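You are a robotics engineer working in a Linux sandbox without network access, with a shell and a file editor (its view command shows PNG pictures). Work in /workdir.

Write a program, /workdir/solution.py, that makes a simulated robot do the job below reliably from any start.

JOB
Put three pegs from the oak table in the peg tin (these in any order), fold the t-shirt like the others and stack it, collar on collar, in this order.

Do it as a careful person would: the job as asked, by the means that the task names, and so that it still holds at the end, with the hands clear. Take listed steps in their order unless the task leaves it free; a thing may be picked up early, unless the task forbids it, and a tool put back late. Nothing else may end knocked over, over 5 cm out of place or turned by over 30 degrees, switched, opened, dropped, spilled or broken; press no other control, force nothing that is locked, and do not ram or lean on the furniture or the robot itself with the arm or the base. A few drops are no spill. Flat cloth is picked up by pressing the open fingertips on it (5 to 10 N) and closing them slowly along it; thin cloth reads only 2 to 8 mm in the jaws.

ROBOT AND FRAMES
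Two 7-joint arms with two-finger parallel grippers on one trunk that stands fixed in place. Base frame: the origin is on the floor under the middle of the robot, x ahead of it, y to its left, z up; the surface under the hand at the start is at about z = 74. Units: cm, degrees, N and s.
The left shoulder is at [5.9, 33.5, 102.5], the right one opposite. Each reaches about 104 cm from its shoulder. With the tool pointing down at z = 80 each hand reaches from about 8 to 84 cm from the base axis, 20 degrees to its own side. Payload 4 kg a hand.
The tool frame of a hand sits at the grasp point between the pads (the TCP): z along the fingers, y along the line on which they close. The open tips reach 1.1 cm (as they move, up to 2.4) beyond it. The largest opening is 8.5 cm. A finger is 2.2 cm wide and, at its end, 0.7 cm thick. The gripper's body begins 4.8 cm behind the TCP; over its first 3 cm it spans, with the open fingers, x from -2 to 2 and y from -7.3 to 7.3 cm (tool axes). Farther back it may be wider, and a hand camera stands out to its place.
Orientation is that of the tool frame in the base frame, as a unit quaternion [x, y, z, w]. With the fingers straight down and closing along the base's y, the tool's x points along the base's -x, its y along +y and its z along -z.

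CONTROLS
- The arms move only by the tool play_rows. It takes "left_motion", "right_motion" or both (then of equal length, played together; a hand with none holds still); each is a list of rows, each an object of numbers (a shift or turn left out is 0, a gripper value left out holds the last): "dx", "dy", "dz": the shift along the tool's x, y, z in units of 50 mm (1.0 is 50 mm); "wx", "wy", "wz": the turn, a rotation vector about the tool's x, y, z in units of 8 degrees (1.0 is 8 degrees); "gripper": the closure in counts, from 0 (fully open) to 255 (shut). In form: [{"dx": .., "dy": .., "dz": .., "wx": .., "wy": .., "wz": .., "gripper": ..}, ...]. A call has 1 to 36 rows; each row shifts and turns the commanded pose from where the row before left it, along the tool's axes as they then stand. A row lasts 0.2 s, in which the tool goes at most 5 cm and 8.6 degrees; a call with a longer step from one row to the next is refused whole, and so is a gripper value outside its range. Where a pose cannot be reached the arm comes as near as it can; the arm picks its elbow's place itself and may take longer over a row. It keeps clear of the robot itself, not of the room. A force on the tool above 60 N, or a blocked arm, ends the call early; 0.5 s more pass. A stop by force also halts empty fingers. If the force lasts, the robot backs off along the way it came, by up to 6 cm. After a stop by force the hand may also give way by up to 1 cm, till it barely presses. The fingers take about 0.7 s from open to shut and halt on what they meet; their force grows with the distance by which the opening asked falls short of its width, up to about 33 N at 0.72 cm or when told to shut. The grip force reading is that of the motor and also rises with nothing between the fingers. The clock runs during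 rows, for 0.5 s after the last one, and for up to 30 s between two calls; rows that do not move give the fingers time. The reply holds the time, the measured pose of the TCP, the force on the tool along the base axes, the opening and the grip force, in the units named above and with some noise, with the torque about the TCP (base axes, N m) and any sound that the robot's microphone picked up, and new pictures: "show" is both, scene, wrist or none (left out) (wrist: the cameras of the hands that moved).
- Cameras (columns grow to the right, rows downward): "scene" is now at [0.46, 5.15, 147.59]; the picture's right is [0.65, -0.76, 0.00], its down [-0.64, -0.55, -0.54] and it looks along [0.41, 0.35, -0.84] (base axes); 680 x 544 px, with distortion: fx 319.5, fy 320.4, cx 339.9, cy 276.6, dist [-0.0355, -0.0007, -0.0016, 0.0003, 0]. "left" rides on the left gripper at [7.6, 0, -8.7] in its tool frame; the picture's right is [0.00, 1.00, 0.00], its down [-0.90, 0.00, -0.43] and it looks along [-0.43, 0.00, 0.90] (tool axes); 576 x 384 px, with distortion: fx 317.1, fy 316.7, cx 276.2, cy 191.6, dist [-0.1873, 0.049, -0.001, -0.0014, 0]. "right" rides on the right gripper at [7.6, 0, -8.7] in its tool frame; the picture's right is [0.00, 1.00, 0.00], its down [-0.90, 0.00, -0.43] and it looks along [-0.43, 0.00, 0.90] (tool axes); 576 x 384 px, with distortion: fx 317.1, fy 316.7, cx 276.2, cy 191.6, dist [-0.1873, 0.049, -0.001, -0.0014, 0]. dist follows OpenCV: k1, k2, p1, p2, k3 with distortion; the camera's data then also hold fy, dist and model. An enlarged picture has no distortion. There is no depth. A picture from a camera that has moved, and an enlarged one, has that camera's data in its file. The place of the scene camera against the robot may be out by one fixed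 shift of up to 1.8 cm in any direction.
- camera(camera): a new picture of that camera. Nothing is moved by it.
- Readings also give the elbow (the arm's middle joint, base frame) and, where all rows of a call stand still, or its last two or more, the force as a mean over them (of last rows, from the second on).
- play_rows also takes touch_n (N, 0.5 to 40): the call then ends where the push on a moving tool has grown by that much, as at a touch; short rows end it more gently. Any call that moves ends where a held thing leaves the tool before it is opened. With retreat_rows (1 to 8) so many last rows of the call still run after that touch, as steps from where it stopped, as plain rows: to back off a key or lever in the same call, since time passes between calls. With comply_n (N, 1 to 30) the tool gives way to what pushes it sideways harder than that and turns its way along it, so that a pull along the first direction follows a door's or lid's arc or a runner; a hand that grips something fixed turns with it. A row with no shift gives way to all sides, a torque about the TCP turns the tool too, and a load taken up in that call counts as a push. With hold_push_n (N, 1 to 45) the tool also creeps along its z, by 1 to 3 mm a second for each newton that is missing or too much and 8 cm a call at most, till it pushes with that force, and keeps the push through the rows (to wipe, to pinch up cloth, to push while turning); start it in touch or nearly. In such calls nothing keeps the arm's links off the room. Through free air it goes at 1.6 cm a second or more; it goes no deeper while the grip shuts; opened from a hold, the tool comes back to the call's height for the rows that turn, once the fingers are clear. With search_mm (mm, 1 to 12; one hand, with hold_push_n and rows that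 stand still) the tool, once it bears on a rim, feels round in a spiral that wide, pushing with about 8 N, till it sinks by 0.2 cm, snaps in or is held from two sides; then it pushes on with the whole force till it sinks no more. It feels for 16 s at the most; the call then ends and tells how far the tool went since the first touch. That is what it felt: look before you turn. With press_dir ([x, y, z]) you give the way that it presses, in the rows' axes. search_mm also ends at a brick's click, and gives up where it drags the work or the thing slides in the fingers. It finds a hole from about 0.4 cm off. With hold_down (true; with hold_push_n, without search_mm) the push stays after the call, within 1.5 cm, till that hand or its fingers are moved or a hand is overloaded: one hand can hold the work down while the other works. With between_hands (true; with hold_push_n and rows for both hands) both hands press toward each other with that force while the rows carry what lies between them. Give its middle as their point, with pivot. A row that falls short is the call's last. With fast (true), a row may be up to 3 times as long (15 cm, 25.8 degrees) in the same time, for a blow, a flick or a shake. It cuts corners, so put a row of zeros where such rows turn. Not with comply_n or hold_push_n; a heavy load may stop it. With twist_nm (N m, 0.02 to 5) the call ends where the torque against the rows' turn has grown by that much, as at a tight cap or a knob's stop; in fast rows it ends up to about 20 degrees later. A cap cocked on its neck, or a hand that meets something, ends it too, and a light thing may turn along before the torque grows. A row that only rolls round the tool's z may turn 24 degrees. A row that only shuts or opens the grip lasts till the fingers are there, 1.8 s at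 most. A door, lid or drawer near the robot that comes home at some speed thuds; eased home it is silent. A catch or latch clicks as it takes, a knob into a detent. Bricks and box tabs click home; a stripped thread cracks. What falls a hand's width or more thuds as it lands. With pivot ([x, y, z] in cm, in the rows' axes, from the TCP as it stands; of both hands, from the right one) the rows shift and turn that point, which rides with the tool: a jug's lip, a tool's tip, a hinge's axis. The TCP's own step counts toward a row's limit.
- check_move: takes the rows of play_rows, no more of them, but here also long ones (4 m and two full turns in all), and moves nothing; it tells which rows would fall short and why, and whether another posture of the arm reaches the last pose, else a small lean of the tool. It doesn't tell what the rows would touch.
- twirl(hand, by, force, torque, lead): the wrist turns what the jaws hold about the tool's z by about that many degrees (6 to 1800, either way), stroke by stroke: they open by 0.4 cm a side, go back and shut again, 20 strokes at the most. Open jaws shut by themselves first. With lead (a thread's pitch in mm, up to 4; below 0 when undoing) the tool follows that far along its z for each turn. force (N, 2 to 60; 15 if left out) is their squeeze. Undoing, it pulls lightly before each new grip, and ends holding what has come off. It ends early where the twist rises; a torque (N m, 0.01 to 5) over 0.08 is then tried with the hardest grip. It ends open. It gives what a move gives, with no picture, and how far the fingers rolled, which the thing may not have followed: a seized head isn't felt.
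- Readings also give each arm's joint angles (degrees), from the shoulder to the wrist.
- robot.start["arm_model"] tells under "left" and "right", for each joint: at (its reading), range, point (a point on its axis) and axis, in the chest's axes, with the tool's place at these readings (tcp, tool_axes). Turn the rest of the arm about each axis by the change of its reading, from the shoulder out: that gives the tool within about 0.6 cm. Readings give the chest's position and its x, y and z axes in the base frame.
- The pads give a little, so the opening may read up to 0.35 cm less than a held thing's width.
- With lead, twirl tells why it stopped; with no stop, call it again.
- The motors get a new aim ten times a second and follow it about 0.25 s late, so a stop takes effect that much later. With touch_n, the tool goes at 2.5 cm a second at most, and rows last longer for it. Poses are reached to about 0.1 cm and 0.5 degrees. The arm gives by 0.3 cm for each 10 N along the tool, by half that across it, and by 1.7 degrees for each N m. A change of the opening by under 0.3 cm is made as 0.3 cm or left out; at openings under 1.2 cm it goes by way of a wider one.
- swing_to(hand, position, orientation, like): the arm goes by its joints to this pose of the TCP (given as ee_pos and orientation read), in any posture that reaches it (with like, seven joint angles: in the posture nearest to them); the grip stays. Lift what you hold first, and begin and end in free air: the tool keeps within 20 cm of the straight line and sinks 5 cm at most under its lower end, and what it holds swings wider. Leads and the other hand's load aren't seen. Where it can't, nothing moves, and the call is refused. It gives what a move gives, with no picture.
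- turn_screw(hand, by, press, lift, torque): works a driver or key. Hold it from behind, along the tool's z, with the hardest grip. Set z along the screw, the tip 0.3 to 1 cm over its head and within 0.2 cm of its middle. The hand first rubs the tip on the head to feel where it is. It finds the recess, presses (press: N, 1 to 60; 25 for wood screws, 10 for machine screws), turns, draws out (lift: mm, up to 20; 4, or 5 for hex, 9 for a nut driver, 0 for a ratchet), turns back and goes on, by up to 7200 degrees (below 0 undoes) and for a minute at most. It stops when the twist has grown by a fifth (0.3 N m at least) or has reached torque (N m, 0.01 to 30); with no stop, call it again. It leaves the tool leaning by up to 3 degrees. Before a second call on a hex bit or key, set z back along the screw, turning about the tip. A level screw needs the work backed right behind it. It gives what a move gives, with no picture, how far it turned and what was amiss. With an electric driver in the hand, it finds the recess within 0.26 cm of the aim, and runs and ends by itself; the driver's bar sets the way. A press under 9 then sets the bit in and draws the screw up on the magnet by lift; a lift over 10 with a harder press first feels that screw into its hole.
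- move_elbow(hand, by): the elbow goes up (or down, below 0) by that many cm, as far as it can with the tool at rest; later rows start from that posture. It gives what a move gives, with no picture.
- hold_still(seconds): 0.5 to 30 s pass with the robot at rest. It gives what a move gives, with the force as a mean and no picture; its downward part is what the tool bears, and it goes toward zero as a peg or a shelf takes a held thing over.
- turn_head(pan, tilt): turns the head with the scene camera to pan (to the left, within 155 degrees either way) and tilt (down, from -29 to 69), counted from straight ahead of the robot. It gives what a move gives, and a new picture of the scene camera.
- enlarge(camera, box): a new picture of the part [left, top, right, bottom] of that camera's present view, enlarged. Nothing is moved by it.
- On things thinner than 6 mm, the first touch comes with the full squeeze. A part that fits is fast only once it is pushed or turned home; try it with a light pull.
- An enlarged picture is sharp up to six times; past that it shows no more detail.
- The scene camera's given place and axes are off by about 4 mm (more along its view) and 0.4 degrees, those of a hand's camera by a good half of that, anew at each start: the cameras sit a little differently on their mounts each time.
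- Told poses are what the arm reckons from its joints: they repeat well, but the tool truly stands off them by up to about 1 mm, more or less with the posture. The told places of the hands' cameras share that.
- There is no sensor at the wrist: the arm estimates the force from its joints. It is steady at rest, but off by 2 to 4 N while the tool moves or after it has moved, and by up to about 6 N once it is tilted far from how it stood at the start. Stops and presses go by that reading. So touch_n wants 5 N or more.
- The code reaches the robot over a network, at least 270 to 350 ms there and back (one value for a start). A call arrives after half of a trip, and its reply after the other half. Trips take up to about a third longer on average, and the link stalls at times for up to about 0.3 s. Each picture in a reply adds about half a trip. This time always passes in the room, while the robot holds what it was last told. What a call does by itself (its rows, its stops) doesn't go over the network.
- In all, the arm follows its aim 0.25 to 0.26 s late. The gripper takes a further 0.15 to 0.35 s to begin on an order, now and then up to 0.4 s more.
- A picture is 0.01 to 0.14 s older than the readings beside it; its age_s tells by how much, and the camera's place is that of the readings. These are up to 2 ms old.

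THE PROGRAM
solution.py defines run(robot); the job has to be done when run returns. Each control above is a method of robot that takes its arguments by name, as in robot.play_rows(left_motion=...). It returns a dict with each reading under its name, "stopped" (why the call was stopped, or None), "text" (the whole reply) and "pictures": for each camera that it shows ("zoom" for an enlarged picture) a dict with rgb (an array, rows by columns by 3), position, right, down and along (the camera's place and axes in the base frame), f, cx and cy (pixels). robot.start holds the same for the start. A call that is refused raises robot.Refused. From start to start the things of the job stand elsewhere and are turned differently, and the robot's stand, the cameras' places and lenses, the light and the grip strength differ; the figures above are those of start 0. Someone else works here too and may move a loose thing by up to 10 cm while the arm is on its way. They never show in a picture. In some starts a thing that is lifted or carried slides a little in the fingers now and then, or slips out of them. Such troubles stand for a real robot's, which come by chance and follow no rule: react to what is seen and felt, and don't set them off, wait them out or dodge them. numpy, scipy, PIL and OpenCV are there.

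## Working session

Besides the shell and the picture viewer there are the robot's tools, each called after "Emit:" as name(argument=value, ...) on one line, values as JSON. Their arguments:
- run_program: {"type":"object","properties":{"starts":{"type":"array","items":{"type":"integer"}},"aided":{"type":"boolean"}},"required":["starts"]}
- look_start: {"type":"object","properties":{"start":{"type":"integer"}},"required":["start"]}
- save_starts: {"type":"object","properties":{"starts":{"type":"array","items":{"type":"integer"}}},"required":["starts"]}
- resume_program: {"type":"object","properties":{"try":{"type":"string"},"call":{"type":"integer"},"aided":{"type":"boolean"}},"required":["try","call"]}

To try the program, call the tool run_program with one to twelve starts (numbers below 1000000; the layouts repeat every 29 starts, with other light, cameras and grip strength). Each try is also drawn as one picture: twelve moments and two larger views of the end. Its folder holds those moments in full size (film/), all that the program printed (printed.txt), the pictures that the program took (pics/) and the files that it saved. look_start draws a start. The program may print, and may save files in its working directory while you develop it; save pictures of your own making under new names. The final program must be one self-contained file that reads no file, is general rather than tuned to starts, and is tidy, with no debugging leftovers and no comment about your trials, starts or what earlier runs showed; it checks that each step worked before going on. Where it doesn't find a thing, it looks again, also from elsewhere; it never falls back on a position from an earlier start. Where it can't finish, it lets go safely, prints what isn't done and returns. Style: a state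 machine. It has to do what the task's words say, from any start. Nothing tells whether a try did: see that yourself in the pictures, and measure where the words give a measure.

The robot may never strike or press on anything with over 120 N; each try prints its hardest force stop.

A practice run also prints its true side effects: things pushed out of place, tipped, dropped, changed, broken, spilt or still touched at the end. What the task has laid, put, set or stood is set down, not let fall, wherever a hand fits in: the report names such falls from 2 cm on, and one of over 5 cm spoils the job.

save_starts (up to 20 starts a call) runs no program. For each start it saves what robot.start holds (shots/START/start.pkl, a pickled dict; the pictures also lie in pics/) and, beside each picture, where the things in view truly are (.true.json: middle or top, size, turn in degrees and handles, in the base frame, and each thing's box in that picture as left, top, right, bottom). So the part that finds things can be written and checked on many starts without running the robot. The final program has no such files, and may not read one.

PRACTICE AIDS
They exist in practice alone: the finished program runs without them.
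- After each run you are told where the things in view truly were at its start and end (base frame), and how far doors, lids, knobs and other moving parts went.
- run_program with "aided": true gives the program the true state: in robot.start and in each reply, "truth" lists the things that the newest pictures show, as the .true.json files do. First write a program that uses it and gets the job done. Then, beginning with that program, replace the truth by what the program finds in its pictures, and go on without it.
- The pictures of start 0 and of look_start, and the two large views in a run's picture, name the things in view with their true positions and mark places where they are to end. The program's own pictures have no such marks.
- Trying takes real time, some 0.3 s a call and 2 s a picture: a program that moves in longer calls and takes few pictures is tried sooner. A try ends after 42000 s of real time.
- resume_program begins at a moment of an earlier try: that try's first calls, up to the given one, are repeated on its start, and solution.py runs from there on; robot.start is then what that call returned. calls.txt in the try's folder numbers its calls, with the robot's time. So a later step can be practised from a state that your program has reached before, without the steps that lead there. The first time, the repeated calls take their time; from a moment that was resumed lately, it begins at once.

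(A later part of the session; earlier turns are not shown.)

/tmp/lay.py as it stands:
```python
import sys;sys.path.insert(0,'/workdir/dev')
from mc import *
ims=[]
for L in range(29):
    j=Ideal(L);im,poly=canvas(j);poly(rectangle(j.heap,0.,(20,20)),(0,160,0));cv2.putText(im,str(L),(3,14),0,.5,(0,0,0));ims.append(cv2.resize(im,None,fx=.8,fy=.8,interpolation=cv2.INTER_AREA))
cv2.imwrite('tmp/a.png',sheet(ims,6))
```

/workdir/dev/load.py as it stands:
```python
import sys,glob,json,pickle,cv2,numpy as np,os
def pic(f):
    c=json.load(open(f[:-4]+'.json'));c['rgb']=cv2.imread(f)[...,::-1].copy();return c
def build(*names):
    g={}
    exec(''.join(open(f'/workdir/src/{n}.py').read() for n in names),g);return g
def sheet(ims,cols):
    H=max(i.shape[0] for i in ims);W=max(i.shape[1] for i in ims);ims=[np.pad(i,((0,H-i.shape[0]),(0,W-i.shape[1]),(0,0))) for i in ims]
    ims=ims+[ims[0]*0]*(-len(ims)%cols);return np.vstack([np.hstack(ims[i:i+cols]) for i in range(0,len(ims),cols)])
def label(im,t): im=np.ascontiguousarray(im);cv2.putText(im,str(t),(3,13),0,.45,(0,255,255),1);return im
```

View /workdir/tmp/a.png

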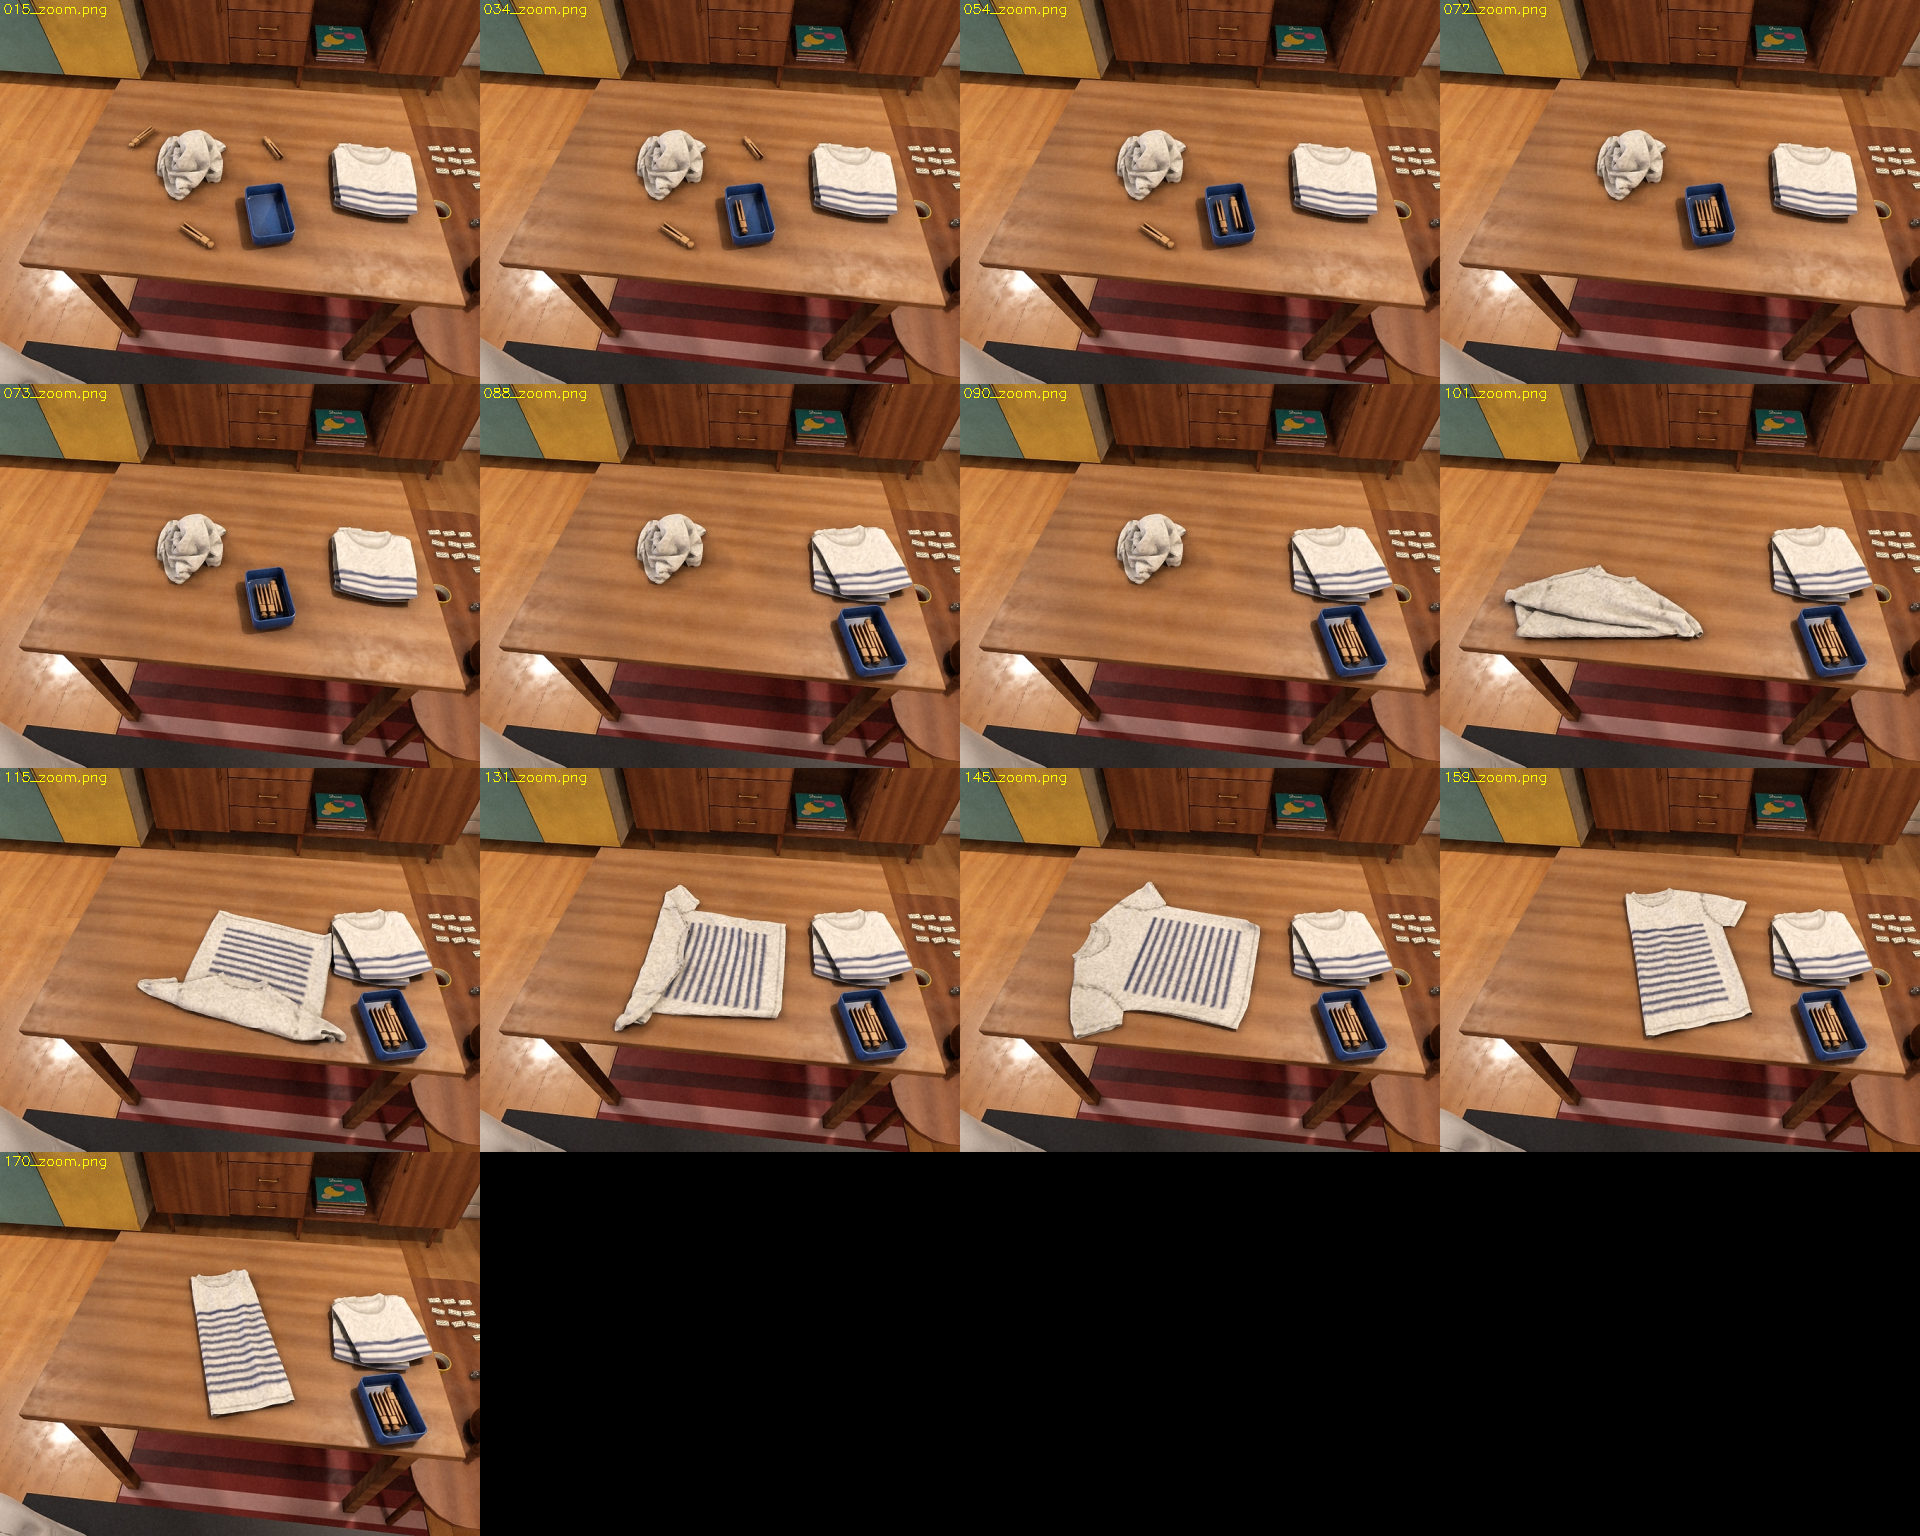

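```bash
cd /workdir && python3 - <<'EOF'
import sys; sys.path.insert(0,'dev')
from load import *
d='runs/024_start290/pics/'
ims=[label(cv2.imread(d+n+'.png'),n) for n in ('025_left','038_right','058_left','079_right','095_right')]
z=cv2.imread(d+'048_zoom.png');print(z.shape)
ims.append(cv2.resize(z[300:500,400:700],(576,384),interpolation=cv2.INTER_CUBIC))
cv2.imwrite('tmp/a.png',sheet(ims,3))
EOF
cat shots/0/pics/000_scene.true.json | head -40
```

```text
(545, 680, 3)
{"time_s": 0.0, "things": [{"name": "peg", "centre": [63.9, 52.8, 74.8], "size": [9.7, 1.6, 1.6], "yaw": -8.0, "tilt": 0, "foot_top_z": [74.0, 75.6], "box": [343, 181, 368, 198]}, {"name": "dolly tin", "top": [30.6, 2.0, 74.4], "size": [14.4, 9.4], "yaw": -85.0}, {"name": "peg", "centre": [39.4, 29.0, 74.8], "size": [9.7, 1.6, 1.6], "yaw": 79.0, "tilt": 0, "foot_top_z": [74.0, 75.6], "box": [355, 265, 382, 292]}, {"name": "peg", "centre": [30.6, 27.2, 74.8], "size": [9.7, 1.6, 1.6], "yaw": 119.0, "tilt": 0, "foot_top_z": [74.0, 75.6], "box": [333, 299, 372, 312]}, {"name": "white t-shirt", "centre": [50.5, 38.8, 77.3], "corners": [[42.4, 32.7, 74.2], [55.0, 27.5, 74.1], [62.3, 41.8, 75.1], [42.3, 46.5, 74.3]], "top_z": 85.3, "own_corners": [[47.5, 39.7, 77.3], [50.2, 35.4, 74.1], [53.0, 44.8, 74.1], [55.0, 27.5, 74.1]], "lies_open": 0.18, "neck": [55.6, 36.7, 74.1], "box": [324, 204, 406, 265]}, {"name": "peg tin", "centre": [30.6, 2.0, 76.2], "size": [15.0, 10.0, 4.5], "yaw": -85.0, "tilt": 0, "foot_top_z": [74.0, 78.5], "box": [400, 330, 481, 405]}, {"name": "folded white t-shirt", "centre": [53.3, 4.1, 77.1], "size": [21.5, 24.4, 2.1], "yaw": -91.0, "tilt": 0, "foot_top_z": [76.1, 78.1], "box": [426, 248, 532, 345]}, {"name": "folded white t-shirt", "centre": [54.2, 4.3, 75.0], "size": [21.5, 24.4,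 2.1], "yaw": -94.0, "tilt": 0, "foot_top_z": [73.8, 76.2], "box": [423, 255, 486, 344]}]}
```

View /workdir/tmp/a.png

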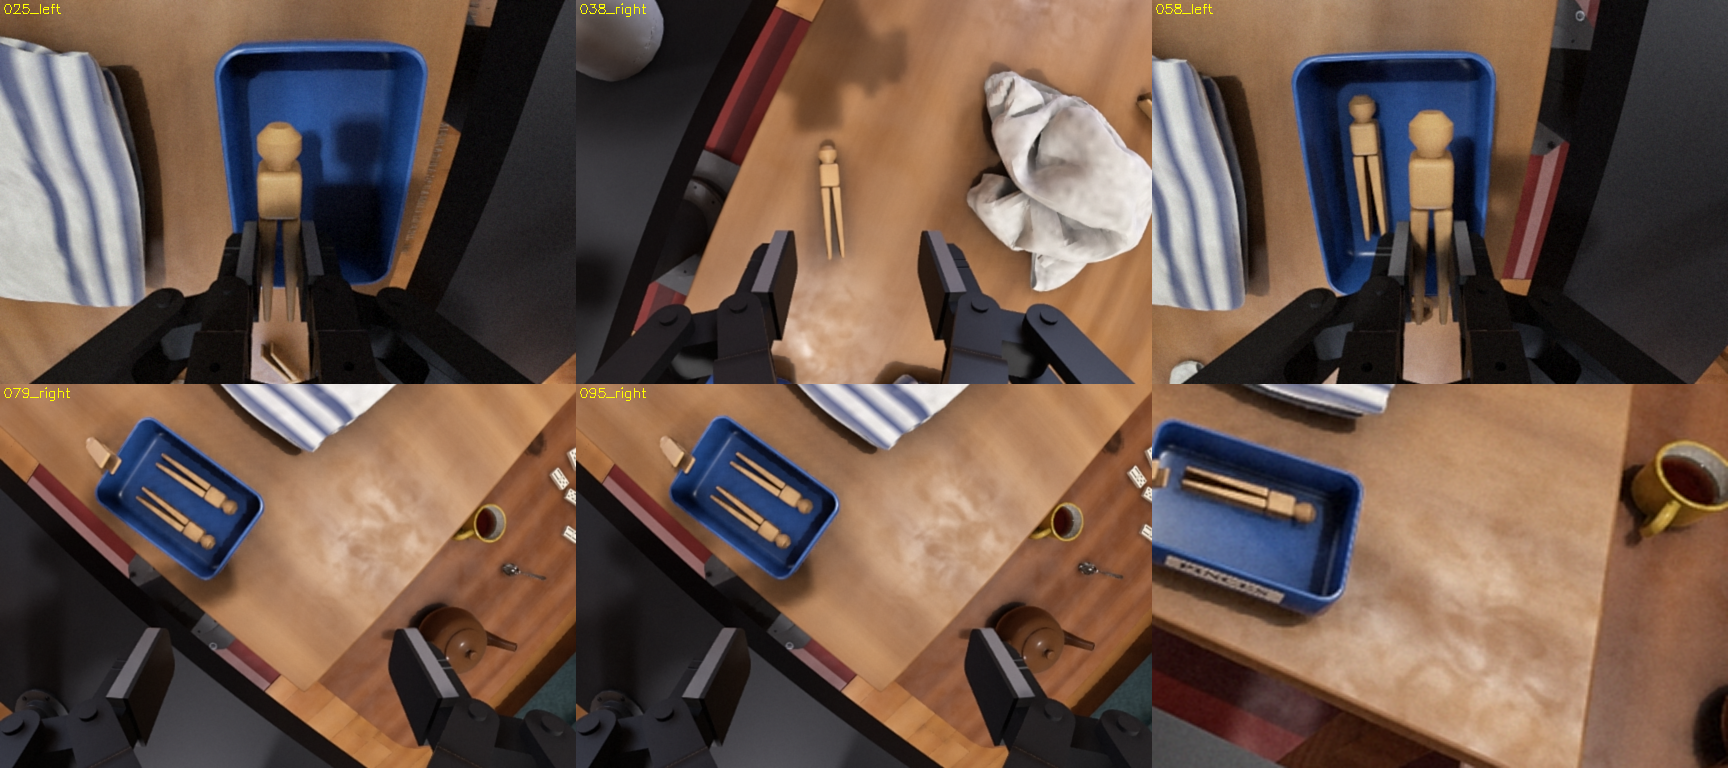

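```bash
cd /workdir && grep -l "" runs/*/printed.txt | wc -l; grep -H -E "left the tool|did not come down|missed the peg|came down on|no peg there|not under the hand|only [0-9] of" runs/*/printed.txt | sed 's/printed.txt//; s/the commanded pose.*//' | cut -c1-150 | head -70
```

```text
97
runs/009_start16/:move_peg: the peg did not come down in its place
runs/009_start16/:unfold: stopped in row 5 (right hand): the held thing left the tool; 
runs/009_start17/:move_peg: the jaws missed the peg
runs/009_start17/:move_peg: the peg did not come down in its place
runs/009_start17/:move_peg: the hand's camera shows no peg there
runs/009_start17/:move_peg: the hand's camera shows no peg there
runs/009_start17/:Not done: only 2 of the three pegs are in the tin.
runs/009_start20/:move_peg: the jaws missed the peg
runs/009_start20/:move_peg: stopped in row 14 (left hand): the held thing left the tool; 
runs/009_start20/:move_peg: stopped in row 4 (left hand): the held thing left the tool; 
runs/009_start20/:fold_second_side: stopped in row 13 (right hand): the held thing left the tool; 
runs/009_start7/:move_peg: stopped in row 5 (left hand): the held thing left the tool; 
runs/012_start14/:move_peg: the tin is not under the hand
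runs/012_start15/:move_peg: the tin is not under the hand
runs/012_start15/:move_peg: the tin is not under the hand
runs/012_start15/:move_peg: the tin is not under the hand
runs/012_start21/:move_peg: a finger came down on something
runs/012_start8/:move_peg: the tin is not under the hand
runs/012_start8/:move_peg: the tin is not under the hand
runs/012_start8/:move_peg: the tin is not under the hand
runs/012_start8/:move_peg: the tin is not under the hand
runs/012_start8/:move_peg: the tin is not under the hand
runs/012_start8/:move_peg: the tin is not under the hand
runs/012_start8/:move_peg: the tin is not under the hand
runs/012_start8/:Not done: only 2 of the three pegs are in the tin.
runs/013_start32/:move_peg: the jaws missed the peg
runs/013_start32/:unfold: stopped in row 4 (right hand): the held thing left the tool; 
runs/013_start41/:Not done: only 2 of the three pegs are in the tin.
runs/013_start48/:Not done: only 0 of the three pegs are in the tin.
runs/016_start52/:unfold: stopped in row 4 (left hand): the held thing left the tool; 
runs/019_start120/:move_peg: a finger came down on something
runs/019_start120/:move_peg: stopped in row 11 (left hand): the held thing left the tool; 
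runs/019_start126/:move_peg: the jaws missed the peg
runs/019_start139/:move_peg: the jaws missed the peg
runs/019_start139/:unfold: stopped in row 3 (left hand): the held thing left the tool; 
runs/020_start146/:move_peg: stopped in row 16 (right hand): the held thing left the tool; 
runs/020_start151/:unfold: stopped in row 4 (left hand): the held thing left the tool; 
runs/020_start154/:move_peg: the jaws missed the peg
runs/020_start167/:move_peg: the jaws missed the peg
runs/022_start174/:unfold: stopped in row 3 (left hand): the held thing left the tool; 
runs/022_start174/:unfold: stopped in row 4 (right hand): the held thing left the tool; 
runs/022_start185/:move_peg: the jaws missed the peg
runs/022_start197/:move_peg: stopped in row 11 (left hand): the held thing left the tool; 
runs/022_start197/:unfold: stopped in row 4 (left hand): the held thing left the tool; 
runs/022_start198/:move_peg: the jaws missed the peg
runs/024_start290/:move_peg: stopped in row 10 (right hand): the held thing left the tool; 
runs/024_start290/:Not done: only 2 of the three pegs are in the tin.
runs/024_start296/:move_peg: the jaws missed the peg
runs/024_start313/:move_peg: the jaws missed the peg
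```

```bash
cd /workdir && cp -r src old10 && cp solution.py tmp/sol_wave10.py && cat dev/lay.py | head -30; cat dev/trace.py; cat dev/mkres.py; ls runs | sed 's/.*start//' | awk '{print $1%29}' | sort -n | uniq -c | tr '\n' ' '
```

```text
import json,glob,numpy as np,pickle,cv2
def things(s):
    out={}
    for f in sorted(glob.glob(f'shots/{s}/pics/*.true.json')):
        for t in json.load(open(f))['things']: out[(t['name'],tuple(t.get('centre',t.get('top'))))]=t
    return list(out.values())
def topview(pic,js,z=74,sc=3):
    c=json.load(open(js));im=cv2.imread(pic)
    xs=np.arange(115,5,-1/sc);ys=np.arange(90,-90,-1/sc);Y,X=np.meshgrid(ys,xs)
    P=np.dstack([X,Y,X*0+z])-c['position'];u=P@c['right'];v=P@c['down'];w=P@c['along'];u/=w;v/=w
    k=c['dist'];r=u*u+v*v;g=1+k[0]*r+k[1]*r*r
    mx=c['cx']+c['f']*(u*g+2*k[2]*u*v+k[3]*(r+2*u*u));my=c['cy']+c['fy']*(v*g+k[2]*(r+2*v*v)+2*k[3]*u*v)
    mx[(w<0)|(r>3)]=-1
    return cv2.remap(im,mx.astype('f'),my.astype('f'),cv2.INTER_LINEAR)
if __name__=='__main__':
    ims=[]
    for s in range(29):
        T=things(s);g=lambda n:[t for t in T if t['name']==n]
        print(s,'pile',[(t['centre'][:2],t['yaw']) for t in g('folded white t-shirt')][:1],'tin',[(t['centre'][:2],t['yaw']) for t in g('peg tin')],'shirt',[t['centre'][:2] for t in g('white t-shirt')],'pegs',[t['centre'][:2] for t in g('peg')])
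        im=topview(f'shots/{s}/pics/000_scene.png',f'shots/{s}/pics/000_scene.json',sc=2)
        for y in (33.5,-33.5):
            for r in (71,90): cv2.circle(im,(int((90-y)*2),int((115-6)*2)),r*2,(0,255,0) if r==71 else (255,255,0),1)
        cv2.putText(im,str(s),(4,16),0,.6,(0,255,255),2);ims.append(im)
    ims.append(ims[0]*0)
    cv2.imwrite('tmp/a.png',np.vstack([np.hstack(ims[i:i+5]) for i in range(0,30,5)]))


# ---- development only: log every call
import time as _time, pickle as _pickle
_LOG=open('log.txt','w');_T0=_time.time();_N=[0]
def log(*a): print(*a,file=_LOG,flush=True)
_plain=Arms.call
def _traced(self,control,**k):
    r=_plain(self,control,**k);_N[0]+=1
    if any(p for p in r.get('pictures',{}).values()):
        _pickle.dump(dict(self.now,pictures=r['pictures'],job={a:(tuple(b) if isinstance(b,Place) else b) for a,b in vars(self).items() if a in('table','tin','pile','correction')}),open(f'st{_N[0]:03d}.pkl','wb'))
    n=len(k.get('left_motion',k.get('right_motion',[])))
    if 'left_ee_pos' in r and control not in('enlarge','camera'):
        log(f"#{_N[0]} {control}{n or ''} {[a for a in k if not a.endswith('motion')] if n else ''} t={r['t']} real={_time.time()-_T0:.0f}",*[f"{h[0]}:{self.tip(h).round(1).tolist()} ln{np.degrees(np.arccos(min(1,-self.axes(h).apply(UP)[2]))):.0f} j3={r[h+'_joint angles'][2]:.0f} F{r[h+'_contact_force']} o{r[h+'_opening']}" for h in HANDS if not n or h+'_motion' in k],(r['stopped'] or '')[:70])
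        ex=[l for l in r['text'].split('\n') if l and not l.startswith(('t:','left_','right_','chest','head','left joints','right joints','stopped in'))]
        if ex: log('    ',ex)
    else:
        log(f"#{_N[0]} {control}")
        for t in r.get('truth',[]) if control=='enlarge' and self.pegs_in==3 else []:
            if 'own_corners' in t: log('   TRUE',t['own_corners'],t['neck'],t.get('lies_open'),t.get('top_z'))
    return r
Arms.call=_traced
def _fmt(x):
    if isinstance(x,(np.ndarray,float,np.floating)): return np.round(np.asarray(x,float),1).tolist()
    if isinstance(x,Grip): return ('/'.join(h[0] for h in x.postures),_fmt(x.middle),_fmt(x.angle),_fmt(x.span),_fmt(total(x.postures)))
    if isinstance(x,Lay): return ('cost',_fmt(x.cost),'end',_fmt(x.stops[-1]),'back',_fmt(x.back))
    if isinstance(x,(tuple,list)): return [_fmt(a) for a in x]
    return getattr(x,'__name__',x if isinstance(x,(int,str,bool,type(None))) else '.')
def _watch(cls,name,before):
    f=getattr(cls,name)
    def g(self,*a,**k):
        if before: log(f'== {name}',*[_fmt(x) for x in a if isinstance(x,(Grip,Lay))])
        t=_time.process_time()
        try: r=f(self,*a,**k)
        except Trouble as e: log(f'!! {name}: {e}');raise
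        if not before: log(f'   {name}{_fmt([x for x in a if isinstance(x,int)]) if cls is Shirt else ""} ->',_fmt(r),f'{_time.process_time()-t:.1f}s')
        if name=='calibrate': log('   correction',_fmt(self.correction),'table',_fmt(self.table))
        if name in('check_stack','unfold','make_way','return_tin'): log('   tin',_fmt(self.tin),'pile',_fmt(self.pile))
        return r
    g.__name__=name;setattr(cls,name,g)
for _n in 'make_way return_tin slide_tin survey calibrate move_peg search_pegs unfold pinch lay hang_and_lay take_off_pile lay_by_end lay_by_pair lay_by_edge fold_first_side fold_second_side fold_onto_pile check_stack recover'.split():
    if hasattr(Job,_n): _watch(Job,_n,True)
for _n in 'match fold_line fit_top'.split(): _watch(Shirt,_n,False)
for _n in 'pile_below overhangs'.split(): _watch(Scene,_n,False)
_edges=Job.folded_edges
def _logged_edges(self,shirt):
    e=_edges(self,shirt);log('   widths',_fmt(length(e[0]-e[1])),'crooked',_fmt(straight(e[0])[2]),_fmt(straight(e.mean(axis=0))[2]));return e
Job.folded_edges=_logged_edges
_watch(Job,'visible_pegs',False)
MOST_PINCHES=34
_check=Job.check_stack
def check_stack(self):
    r=_check(self);log('STACKED',self.stacked)
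    return r
Job.check_stack=check_stack
_let_go=Job.let_go
def _split(self,hands,stations=()):
    if len(stations)==8:
        self.move(stations[:4]);self.zoom(np.array([self.tip(h)+[0,0,z] for h in HANDS for z in(0,-28)]),70);stations=stations[4:]
    _let_go(self,hands,stations)
Job.let_go=_split
"""mkres.py RUN [python lines]: solution.py that goes on from the look at the strip; prints the call to resume from."""
import sys,re,ast,pickle,os,numpy as np
d=sys.argv[1];L=open(d+'/log.txt').read().split('\n')
i=max(k for k,l in enumerate(L) if l=='== fold_onto_pile');lay=ast.literal_eval([l for l in L[:i] if l.startswith('== lay (')][-1][7:])
n=int(next(re.match(r'#(\d+)',l)[1] for l in L[i:] if re.match(r'#\d+ enlarge',l)))
j=pickle.load(open(f'{d}/st{n:03d}.pkl','rb'))['job'];f=lambda a:np.asarray(a,float).tolist()
S=dict(table=f(j['table']),correction=f(j['correction']),tin=(f(j['tin'][0]),f(j['tin'][1])),pile=(f(j['pile'][0]),f(j['pile'][1])),middle=lay[3][0],angle=lay[3][1],back=lay[5])
os.system('dev/mk.sh solution.py 1')
open('solution.py','a').write(f'\n_S={S}\n'+open('dev/from_strip.py').read()+'\n'.join(sys.argv[2:])+'\n');print('call',n-1)
      7 0       6 1       4 2       3 3       3 4       4 5       6 6       9 7       2 8       5 9       4 10       2 11       4 12       4 13       4 14       1 15       5 16       5 17       3 18       8 19       6 20       3 21       5 22       8 23       3 24       2 25       5 26       1 27       2 28 
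```

```bash
cd /workdir && cat dev/mc.py | head -50; cat dev/sub.py; sed -n 44,140p dev/fake.py | cut -c1-260
```

```text
"""mc.py N LAYOUTS: the planner on an ideal shirt."""
import sys,os,types,time;sys.path.insert(0,'/workdir/dev')
from load import build,sheet,label
from fake import TABLES,HIDDEN
from lay import things
globals().update(build('arms','view','scene','shirt','plan','job'))
def shape(mask,free,place=None,up=True):
    s=Shirt.__new__(Shirt);s.mask=mask;s.free=free;s.field=depth(mask);s.ring=outline(mask);s.centre=PLAN[mask].mean(0);s.face_up=up;s.place=place;s.shade=0*s.field;return s
FULL=both_sides(HALF_OUTLINE)
def layout(L):
    T=things(L);g=lambda n:[t for t in T if t['name']==n];hid=HIDDEN.get(L,{})
    pile=hid.get('pile') or (g('folded white t-shirt')[0]['centre'][:2],g('folded white t-shirt')[0]['yaw'])
    tin=hid.get('tin') or (g('peg tin')[0]['centre'][:2],g('peg tin')[0]['yaw']);x,y=TABLES[L]
    return np.array([x+36,y-50.]),Place(np.array(pile[0],float),pile[1]+90.),Place(np.array(tin[0],float),tin[1]),np.array(g('white t-shirt')[0]['centre'][:2])
class Ideal(Job):
    def __init__(s,L):
        Job.__init__(s,types.SimpleNamespace(start={}));s.table,s.pile,s.tin,s.heap=layout(L);s.scene=types.SimpleNamespace(top=filled(rectangle(s.table,0.,TABLE_SIZE)));s.out=[];s.polys=[];s.pegs_in=3
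        if os.environ.get('NOTIN'): s.tin=Place(np.array([110.,-80]),0.)
        s.room=make_room(s.scene.top,s.pile,s.tin)
    def shirt(s,h): return s.cur
    def park(s): pass
    def pile_from_above(s): return types.SimpleNamespace(pile_below=lambda p:p)
    def pinch(s,grip,*a): s.g=total(grip.postures)
    def hang_and_lay(s,plan,taut=None): s.lay(plan)
    def lay(s,plan,taut=None):
        s.last_lay=plan;w=max(total(station(plan.grip,*st)) for st in plan.stops[:-2]);e=total(station(plan.grip,*plan.stops[-1],trailing(plan.back)))
        s.out.append(f'{s.kind}{float(plan.cost):.0f}'+(f'(!{max(w,e):.0f})' if max(w,e)>3 else ''))
    def put(s,poly,place=None,up=True):
        s.polys.append(poly);m=filled(poly)&(depth(s.scene.top)>-3.5)&(depth(filled(rectangle(*s.pile,PILE_SIZE+2)))<-1);s.cur=shape(pieces(m,100)[0],s.room.hands<1.5,place,up)
    def lying(s,rs,noise):
        p=s.last_lay;t=rs.randn()*noise*1.5;return partial(laid,p.stops[-1][0]+rs.randn(2)*noise*.7,p.stops[-1][1]+t,p.back+t)
def pose(ly,ends,pts=None):
    a,b=ly(hung(np.array([[0.,0],[48,0]]),*ends));return Place(a,bearing(b-a))
def trial(L,seed):
    j=Ideal(L);rs=np.random.RandomState(seed+100*L);G=globals();seen={}
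    def spy(grip,room,pile,ends,trail,f=Job.lay_by_edge.__globals__['plan_edge']):
        p=f(grip,room,pile,ends,trail);seen[id(p.grip)]=ends;return p
    g=Job.lay_by_edge.__globals__;old=g['plan_edge'];g['plan_edge']=spy
    try:
        a=rs.uniform(0,360);j.put(placed([[13,1],[13,-1],[3,-9],[-7,-7],[-9,3],[0,9]],j.heap,a));j.kind='end';j.lay_by_end(j.cur)
        j.put(j.lying(rs,2)(both_sides([[-1,2],[18,7],[36,11],[50,5]])))
        for i in range(3):
            j.kind='pair'
            if j.lay_by_pair(j.cur): break
            j.kind='end';j.lay_by_end(j.cur);j.put(j.lying(rs,2)(both_sides([[-1,2],[18,7],[36,11],[50,5]])))
        ly=j.lying(rs,1.5);k=rs.choice([-1,1])
        if rs.rand()<.5: ends=np.array([[33,24.],[33,-24]]);P=both_sides([[0,17.3],[26,17.3],[27,22],[33,26.5],[35,25]])
        else: ends=np.array([[36.5,24],[1.7,-15.6]])[::k];P=np.array([[0,-17.3],[3,-13],[36,26],[37.5,26.5],[43.3,15.5],[48,5],[48,-5],[43.3,-15.5],[37.5,-26.5],[28.5,-21.3],[29.3,-17.3]])
        if len(P)==10: pl=pose(ly,ends)
        else:
def sub(fn,*pairs):
    fn='/workdir/'+fn;s=open(fn).read()
    for a,b in pairs:
        assert s.count(a)==1,(fn,a,s.count(a)); s=s.replace(a,b)
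    open(fn,'w').write(s)
        for i in range(int(T/.05)): c.step(.05,idx,c.X[idx,:3]+np.array(d)/int(T/.05))
    for i in range(24): c.step(.05)
class Fake:
    class Refused(Exception): pass
    def __init__(s,start,seed=0,state=None,**par):
        s.rs=rs=np.random.RandomState(start*1000+seed);L=start%29;s.base=pickle.load(open(f'/workdir/shots/{L}/start.pkl','rb'))
        cwd=os.getcwd();os.chdir('/workdir');T=things(L);os.chdir(cwd);g=lambda n:[t for t in T if t['name']==n];hid=HIDDEN.get(L,{})
        s.arm={h:Kin(s.base['arm_model'][h]) for h in HANDS};s.w={h:8.5 for h in HANDS};s.aim=dict(s.w);s.held={h:None for h in HANDS};s.peg={h:None for h in HANDS};s.F={h:np.zeros(3) for h in HANDS}
        s.pile=hid.get('pile') or (g('folded white t-shirt')[0]['centre'][:2],g('folded white t-shirt')[0]['yaw'])
        s.tin=hid.get('tin') or (g('peg tin')[0]['centre'][:2],g('peg tin')[0]['yaw'])
        s.pegs=[dict(p=np.array(t['centre'],float),R=rotv([0,0,np.radians(t['yaw'])])) for t in g('peg')]
        x,y=TABLES[L];s.table=(x,x+72,y-100,y);s.head=list(s.base['head pan, tilt'])
        s.c=c=CL.Cloth(**par);sh=g('white t-shirt')[0]
        if state is None:
            B=np.load('/workdir/dev/balls.npy');c.X[:]=B[(start+seed*7)%len(B)];m=c.X[:,:2].mean(0);d=c.X[c.keys[3],:2]-m;e=np.array(sh['own_corners'][3][:2])-sh['centre'][:2];a=np.arctan2(e[1],e[0])-np.arctan2(d[1],d[0])
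            c.X[:,:2]=(c.X[:,:2]-m)@rotv([0,0,a])[:2,:2].T+sh['centre'][:2]
        else: state(s)
        c.V[:]=0;c.O[:]=c.X;s.setboxes();s.t=0;s.active=0;s.awake=0;s.notes=[];s.film=[];s.sm={h:(s.arm[h].p.copy(),s.arm[h].R.copy()) for h in HANDS};s.lastfilm=-9;s.cam=None;s.calls=0
        s.start=dict(s.base);s.start.update(s.reply())
    def setboxes(s):
        t=s.table;s.boxes=[(((t[0]+t[1])/2,(t[2]+t[3])/2,-1.5),(36,50,1.5),0),((*s.pile[0],2.05),(10.75,12.2,2.05),np.radians(s.pile[1])),((*s.tin[0],2.25),(7.5,5,2.25),np.radians(s.tin[1])),((-10,0,-1.5),(22,50,1.5),0)]
        s.c.boxes(s.boxes)
    def note(s,x):
        if not s.notes or s.notes[-1][1][:14]!=x[:14]: s.notes.append((round(s.t,1),x))
    def X(s): return s.c.X[:,:3]+[0,0,74]
    def truth(s):
        X=s.X();r=lambda a:np.round(a,1).astype(float).round(1).tolist()
        return [dict(name='white t-shirt',centre=r(X.mean(0)),own_corners=r(X[s.c.keys[:4]]),neck=r(X[s.c.keys[4]]),lies_open=0,top_z=r(X[:,2].max())),dict(name='dolly tin',top=[*s.tin[0],74.4],yaw=s.tin[1]),dict(name='peg tin',centre=[*s.tin[0],76.2],yaw=s.ti
          dict(name='folded white t-shirt',centre=[*s.pile[0],77.1],yaw=s.pile[1])]+[dict(name='peg',centre=r(p['p']),yaw=float(np.degrees(np.arctan2(p['R'][1,0],p['R'][0,0])))) for p in s.pegs]
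    def reply(s,stopped=None,text='',cams=()):
        r=dict(stopped=stopped,text=text,t=round(s.t,1),truth=s.truth(),pictures={k:s.picture(k) for k in cams});r['head pan, tilt']=list(s.head);s.calls+=1
        for h,a in s.arm.items():
            o=s.w[h]
            r.update({h+'_ee_pos':a.p.round(2).tolist(),h+'_orientation':Rot.from_matrix(a.R).as_quat().round(3).tolist(),h+'_contact_force':(s.F[h]+s.rs.randn(3)*.7).round(1).tolist(),h+'_opening':round(o,2),h+'_joint angles':a.q.round(1).tolist(),h+'_elbow':
        return r
    def picture(s,k,box=None): return s.cam.shoot(s,k,box) if s.cam else {}
    def floor(s,p):
        z=-1e3
        for j,(c,sz,a) in enumerate(s.boxes[:2 if s.tinheld else 3]):
            l=(p[:2]-c[:2])@rotv([0,0,a])[:2,:2]
            if (np.abs(l)<sz[:2]).all(): z=max(z,74.4 if j==2 and (np.abs(l)<np.array(sz[:2])-.3).all() else 74+c[2]+sz[2])
        return z
    def contact(s,h):
        """Depth of the deepest fingertip corner under what bears it."""
        a=s.arm[h];w=s.w[h];pen=-9
        if a.p[2]>84: return pen
        for y in(-1,1):
            for x in(-.8,.8):
                for o in(0.,.7):
                    p=a.p+a.R@[x,y*(w/2+o),ext(w)];z=s.floor(p)
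                    if s.held[h] is None and x>0 and o==0: lay=min(.9,.06*(np.linalg.norm(s.c.X[:,:2]-p[:2],axis=1)<1.4).sum())
                    elif s.held[h] is not None: lay=.1
                    elif x<0 and o==0: lay=0
                    pen=max(pen,z+lay-p[2])
        if s.peg[h] is not None:
            q=s.peg[h][0]
            for e in(-4.8,4.8): p=q['p']+q['R'][:,0]*e;pen=max(pen,s.floor(p)+.8-p[2])
        return pen
    def fingers(s,h,dt):
        a=s.arm[h];c=s.c;w0=s.w[h];aim=s.aim[h];tip=a.p+a.R[:,2]*ext(w0)
        l=(tip[:2]-s.tin[0])@rotv([0,0,np.radians(s.tin[1])])[:2,:2]
        if aim<.1 and w0>2.7 and not s.tinheld and s.peg[h] is None and tip[2]<78 and abs(l[0])<6 and abs(abs(l[1])-5)<1.6: s.tinheld=[h,tip[:2].copy()];s.note(f'tin held {l.round(1)}')
        if s.tinheld and s.tinheld[0]==h:
            d=tip[:2]-s.tinheld[1];s.tinheld[1]=tip[:2].copy()
            for q in s.pegs:
                if np.linalg.norm(q['p'][:2]-s.tin[0])<5: q['p'][:2]+=d
            s.tin=(np.array(s.tin[0])+d,s.tin[1]);s.setboxes()
            if aim>2 and w0>2.5: s.tinheld=None;s.note(f'tin left at {s.tin[0].round(1)}')
        if aim<w0-.01:
            if s.peg[h] is None and s.held[h] is None and aim<1.5:
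                for q in s.pegs:
                    l=(q['p']-a.p)@a.R
                    if abs(l[0])<4.5 and abs(l[1])<w0/2 and -1<l[2]<2.4 and abs(q['R'][:,0]@a.R[:,1])<.5:
                        l[1]=0;x=a.R.T@q['R'][:,0];x[1]=0;x/=np.linalg.norm(x);s.peg[h]=(q,l,np.column_stack([x,[0,1,0],np.cross(x,[0,1,0])]))
            if s.held[h] is None and s.peg[h] is None and w0>2:
                l=(s.X()-tip)@a.R;near=(np.abs(l[:,1])<w0/2+.1)&(np.abs(l[:,0])<1.3)&(l[:,2]>-3.5)&(l[:,2]<(1.6 if s.contact(h)>-.3 else .2))
                if near.sum()>=1 and (np.abs(l[near,1]).max()>w0/2-1.6):
                    i=np.where(near)[0];l0=l[i];l1=l0.copy();l1[:,1]*=.12;l1[:,2]=np.minimum(l0[:,2],0)*.5-.25-np.maximum(w0/2-np.abs(l0[:,1])-.3,0)*.9
                    s.held[h]=dict(i=i,l0=l0,l1=l1,w0=w0,min=min(.9,.15+.03*len(i)));s.awake=1.2
            lo=1.6 if s.peg[h] is not None else s.held[h]['min'] if s.held[h] else 0
            s.w[h]=max(aim,lo,w0-12*dt)
        elif aim>w0+.01:
            s.w[h]=min(aim,w0+12*dt)
            if s.held[h] and s.w[h]>1.3: s.held[h]=None
            if s.peg[h] is not None and s.w[h]>1.8:
                q=s.peg[h][0];z=s.floor(q['p'])+.8
                if q['p'][2]-z>1.5: s.note(f'peg fell {q["p"][2]-z:.1f}')
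                q['p'][2]=z;q['R']=rotv([0,0,np.arctan2(q['R'][1,0],q['R'][0,0])]);s.peg[h]=None
        if s.peg[h] is not None: q,l,R=s.peg[h];q['p']=a.p+a.R@l;q['R']=a.R@R
    def tick(s,dt):
        for _ in range(max(1,round(dt/.05))):
            s.t+=.05;idx=[];to=[]
            for h,a in s.arm.items():
                s.fingers(h,.05);p,R=s.sm[h];p=p+(a.p-p)*.33;R=R@rotv(logm(R.T@a.R)*.33);s.sm[h]=(p,R);H=s.held[h]
                if H:
                    f=np.clip((H['w0']-s.w[h])/(H['w0']-H['min']),0,1);idx.append(H['i']);to.append(p+(H['l0']+(H['l1']-H['l0'])*f+[0,0,ext(s.w[h])])@R.T-[0,0,74]);s.awake=1.2
            if s.awake>0:
```

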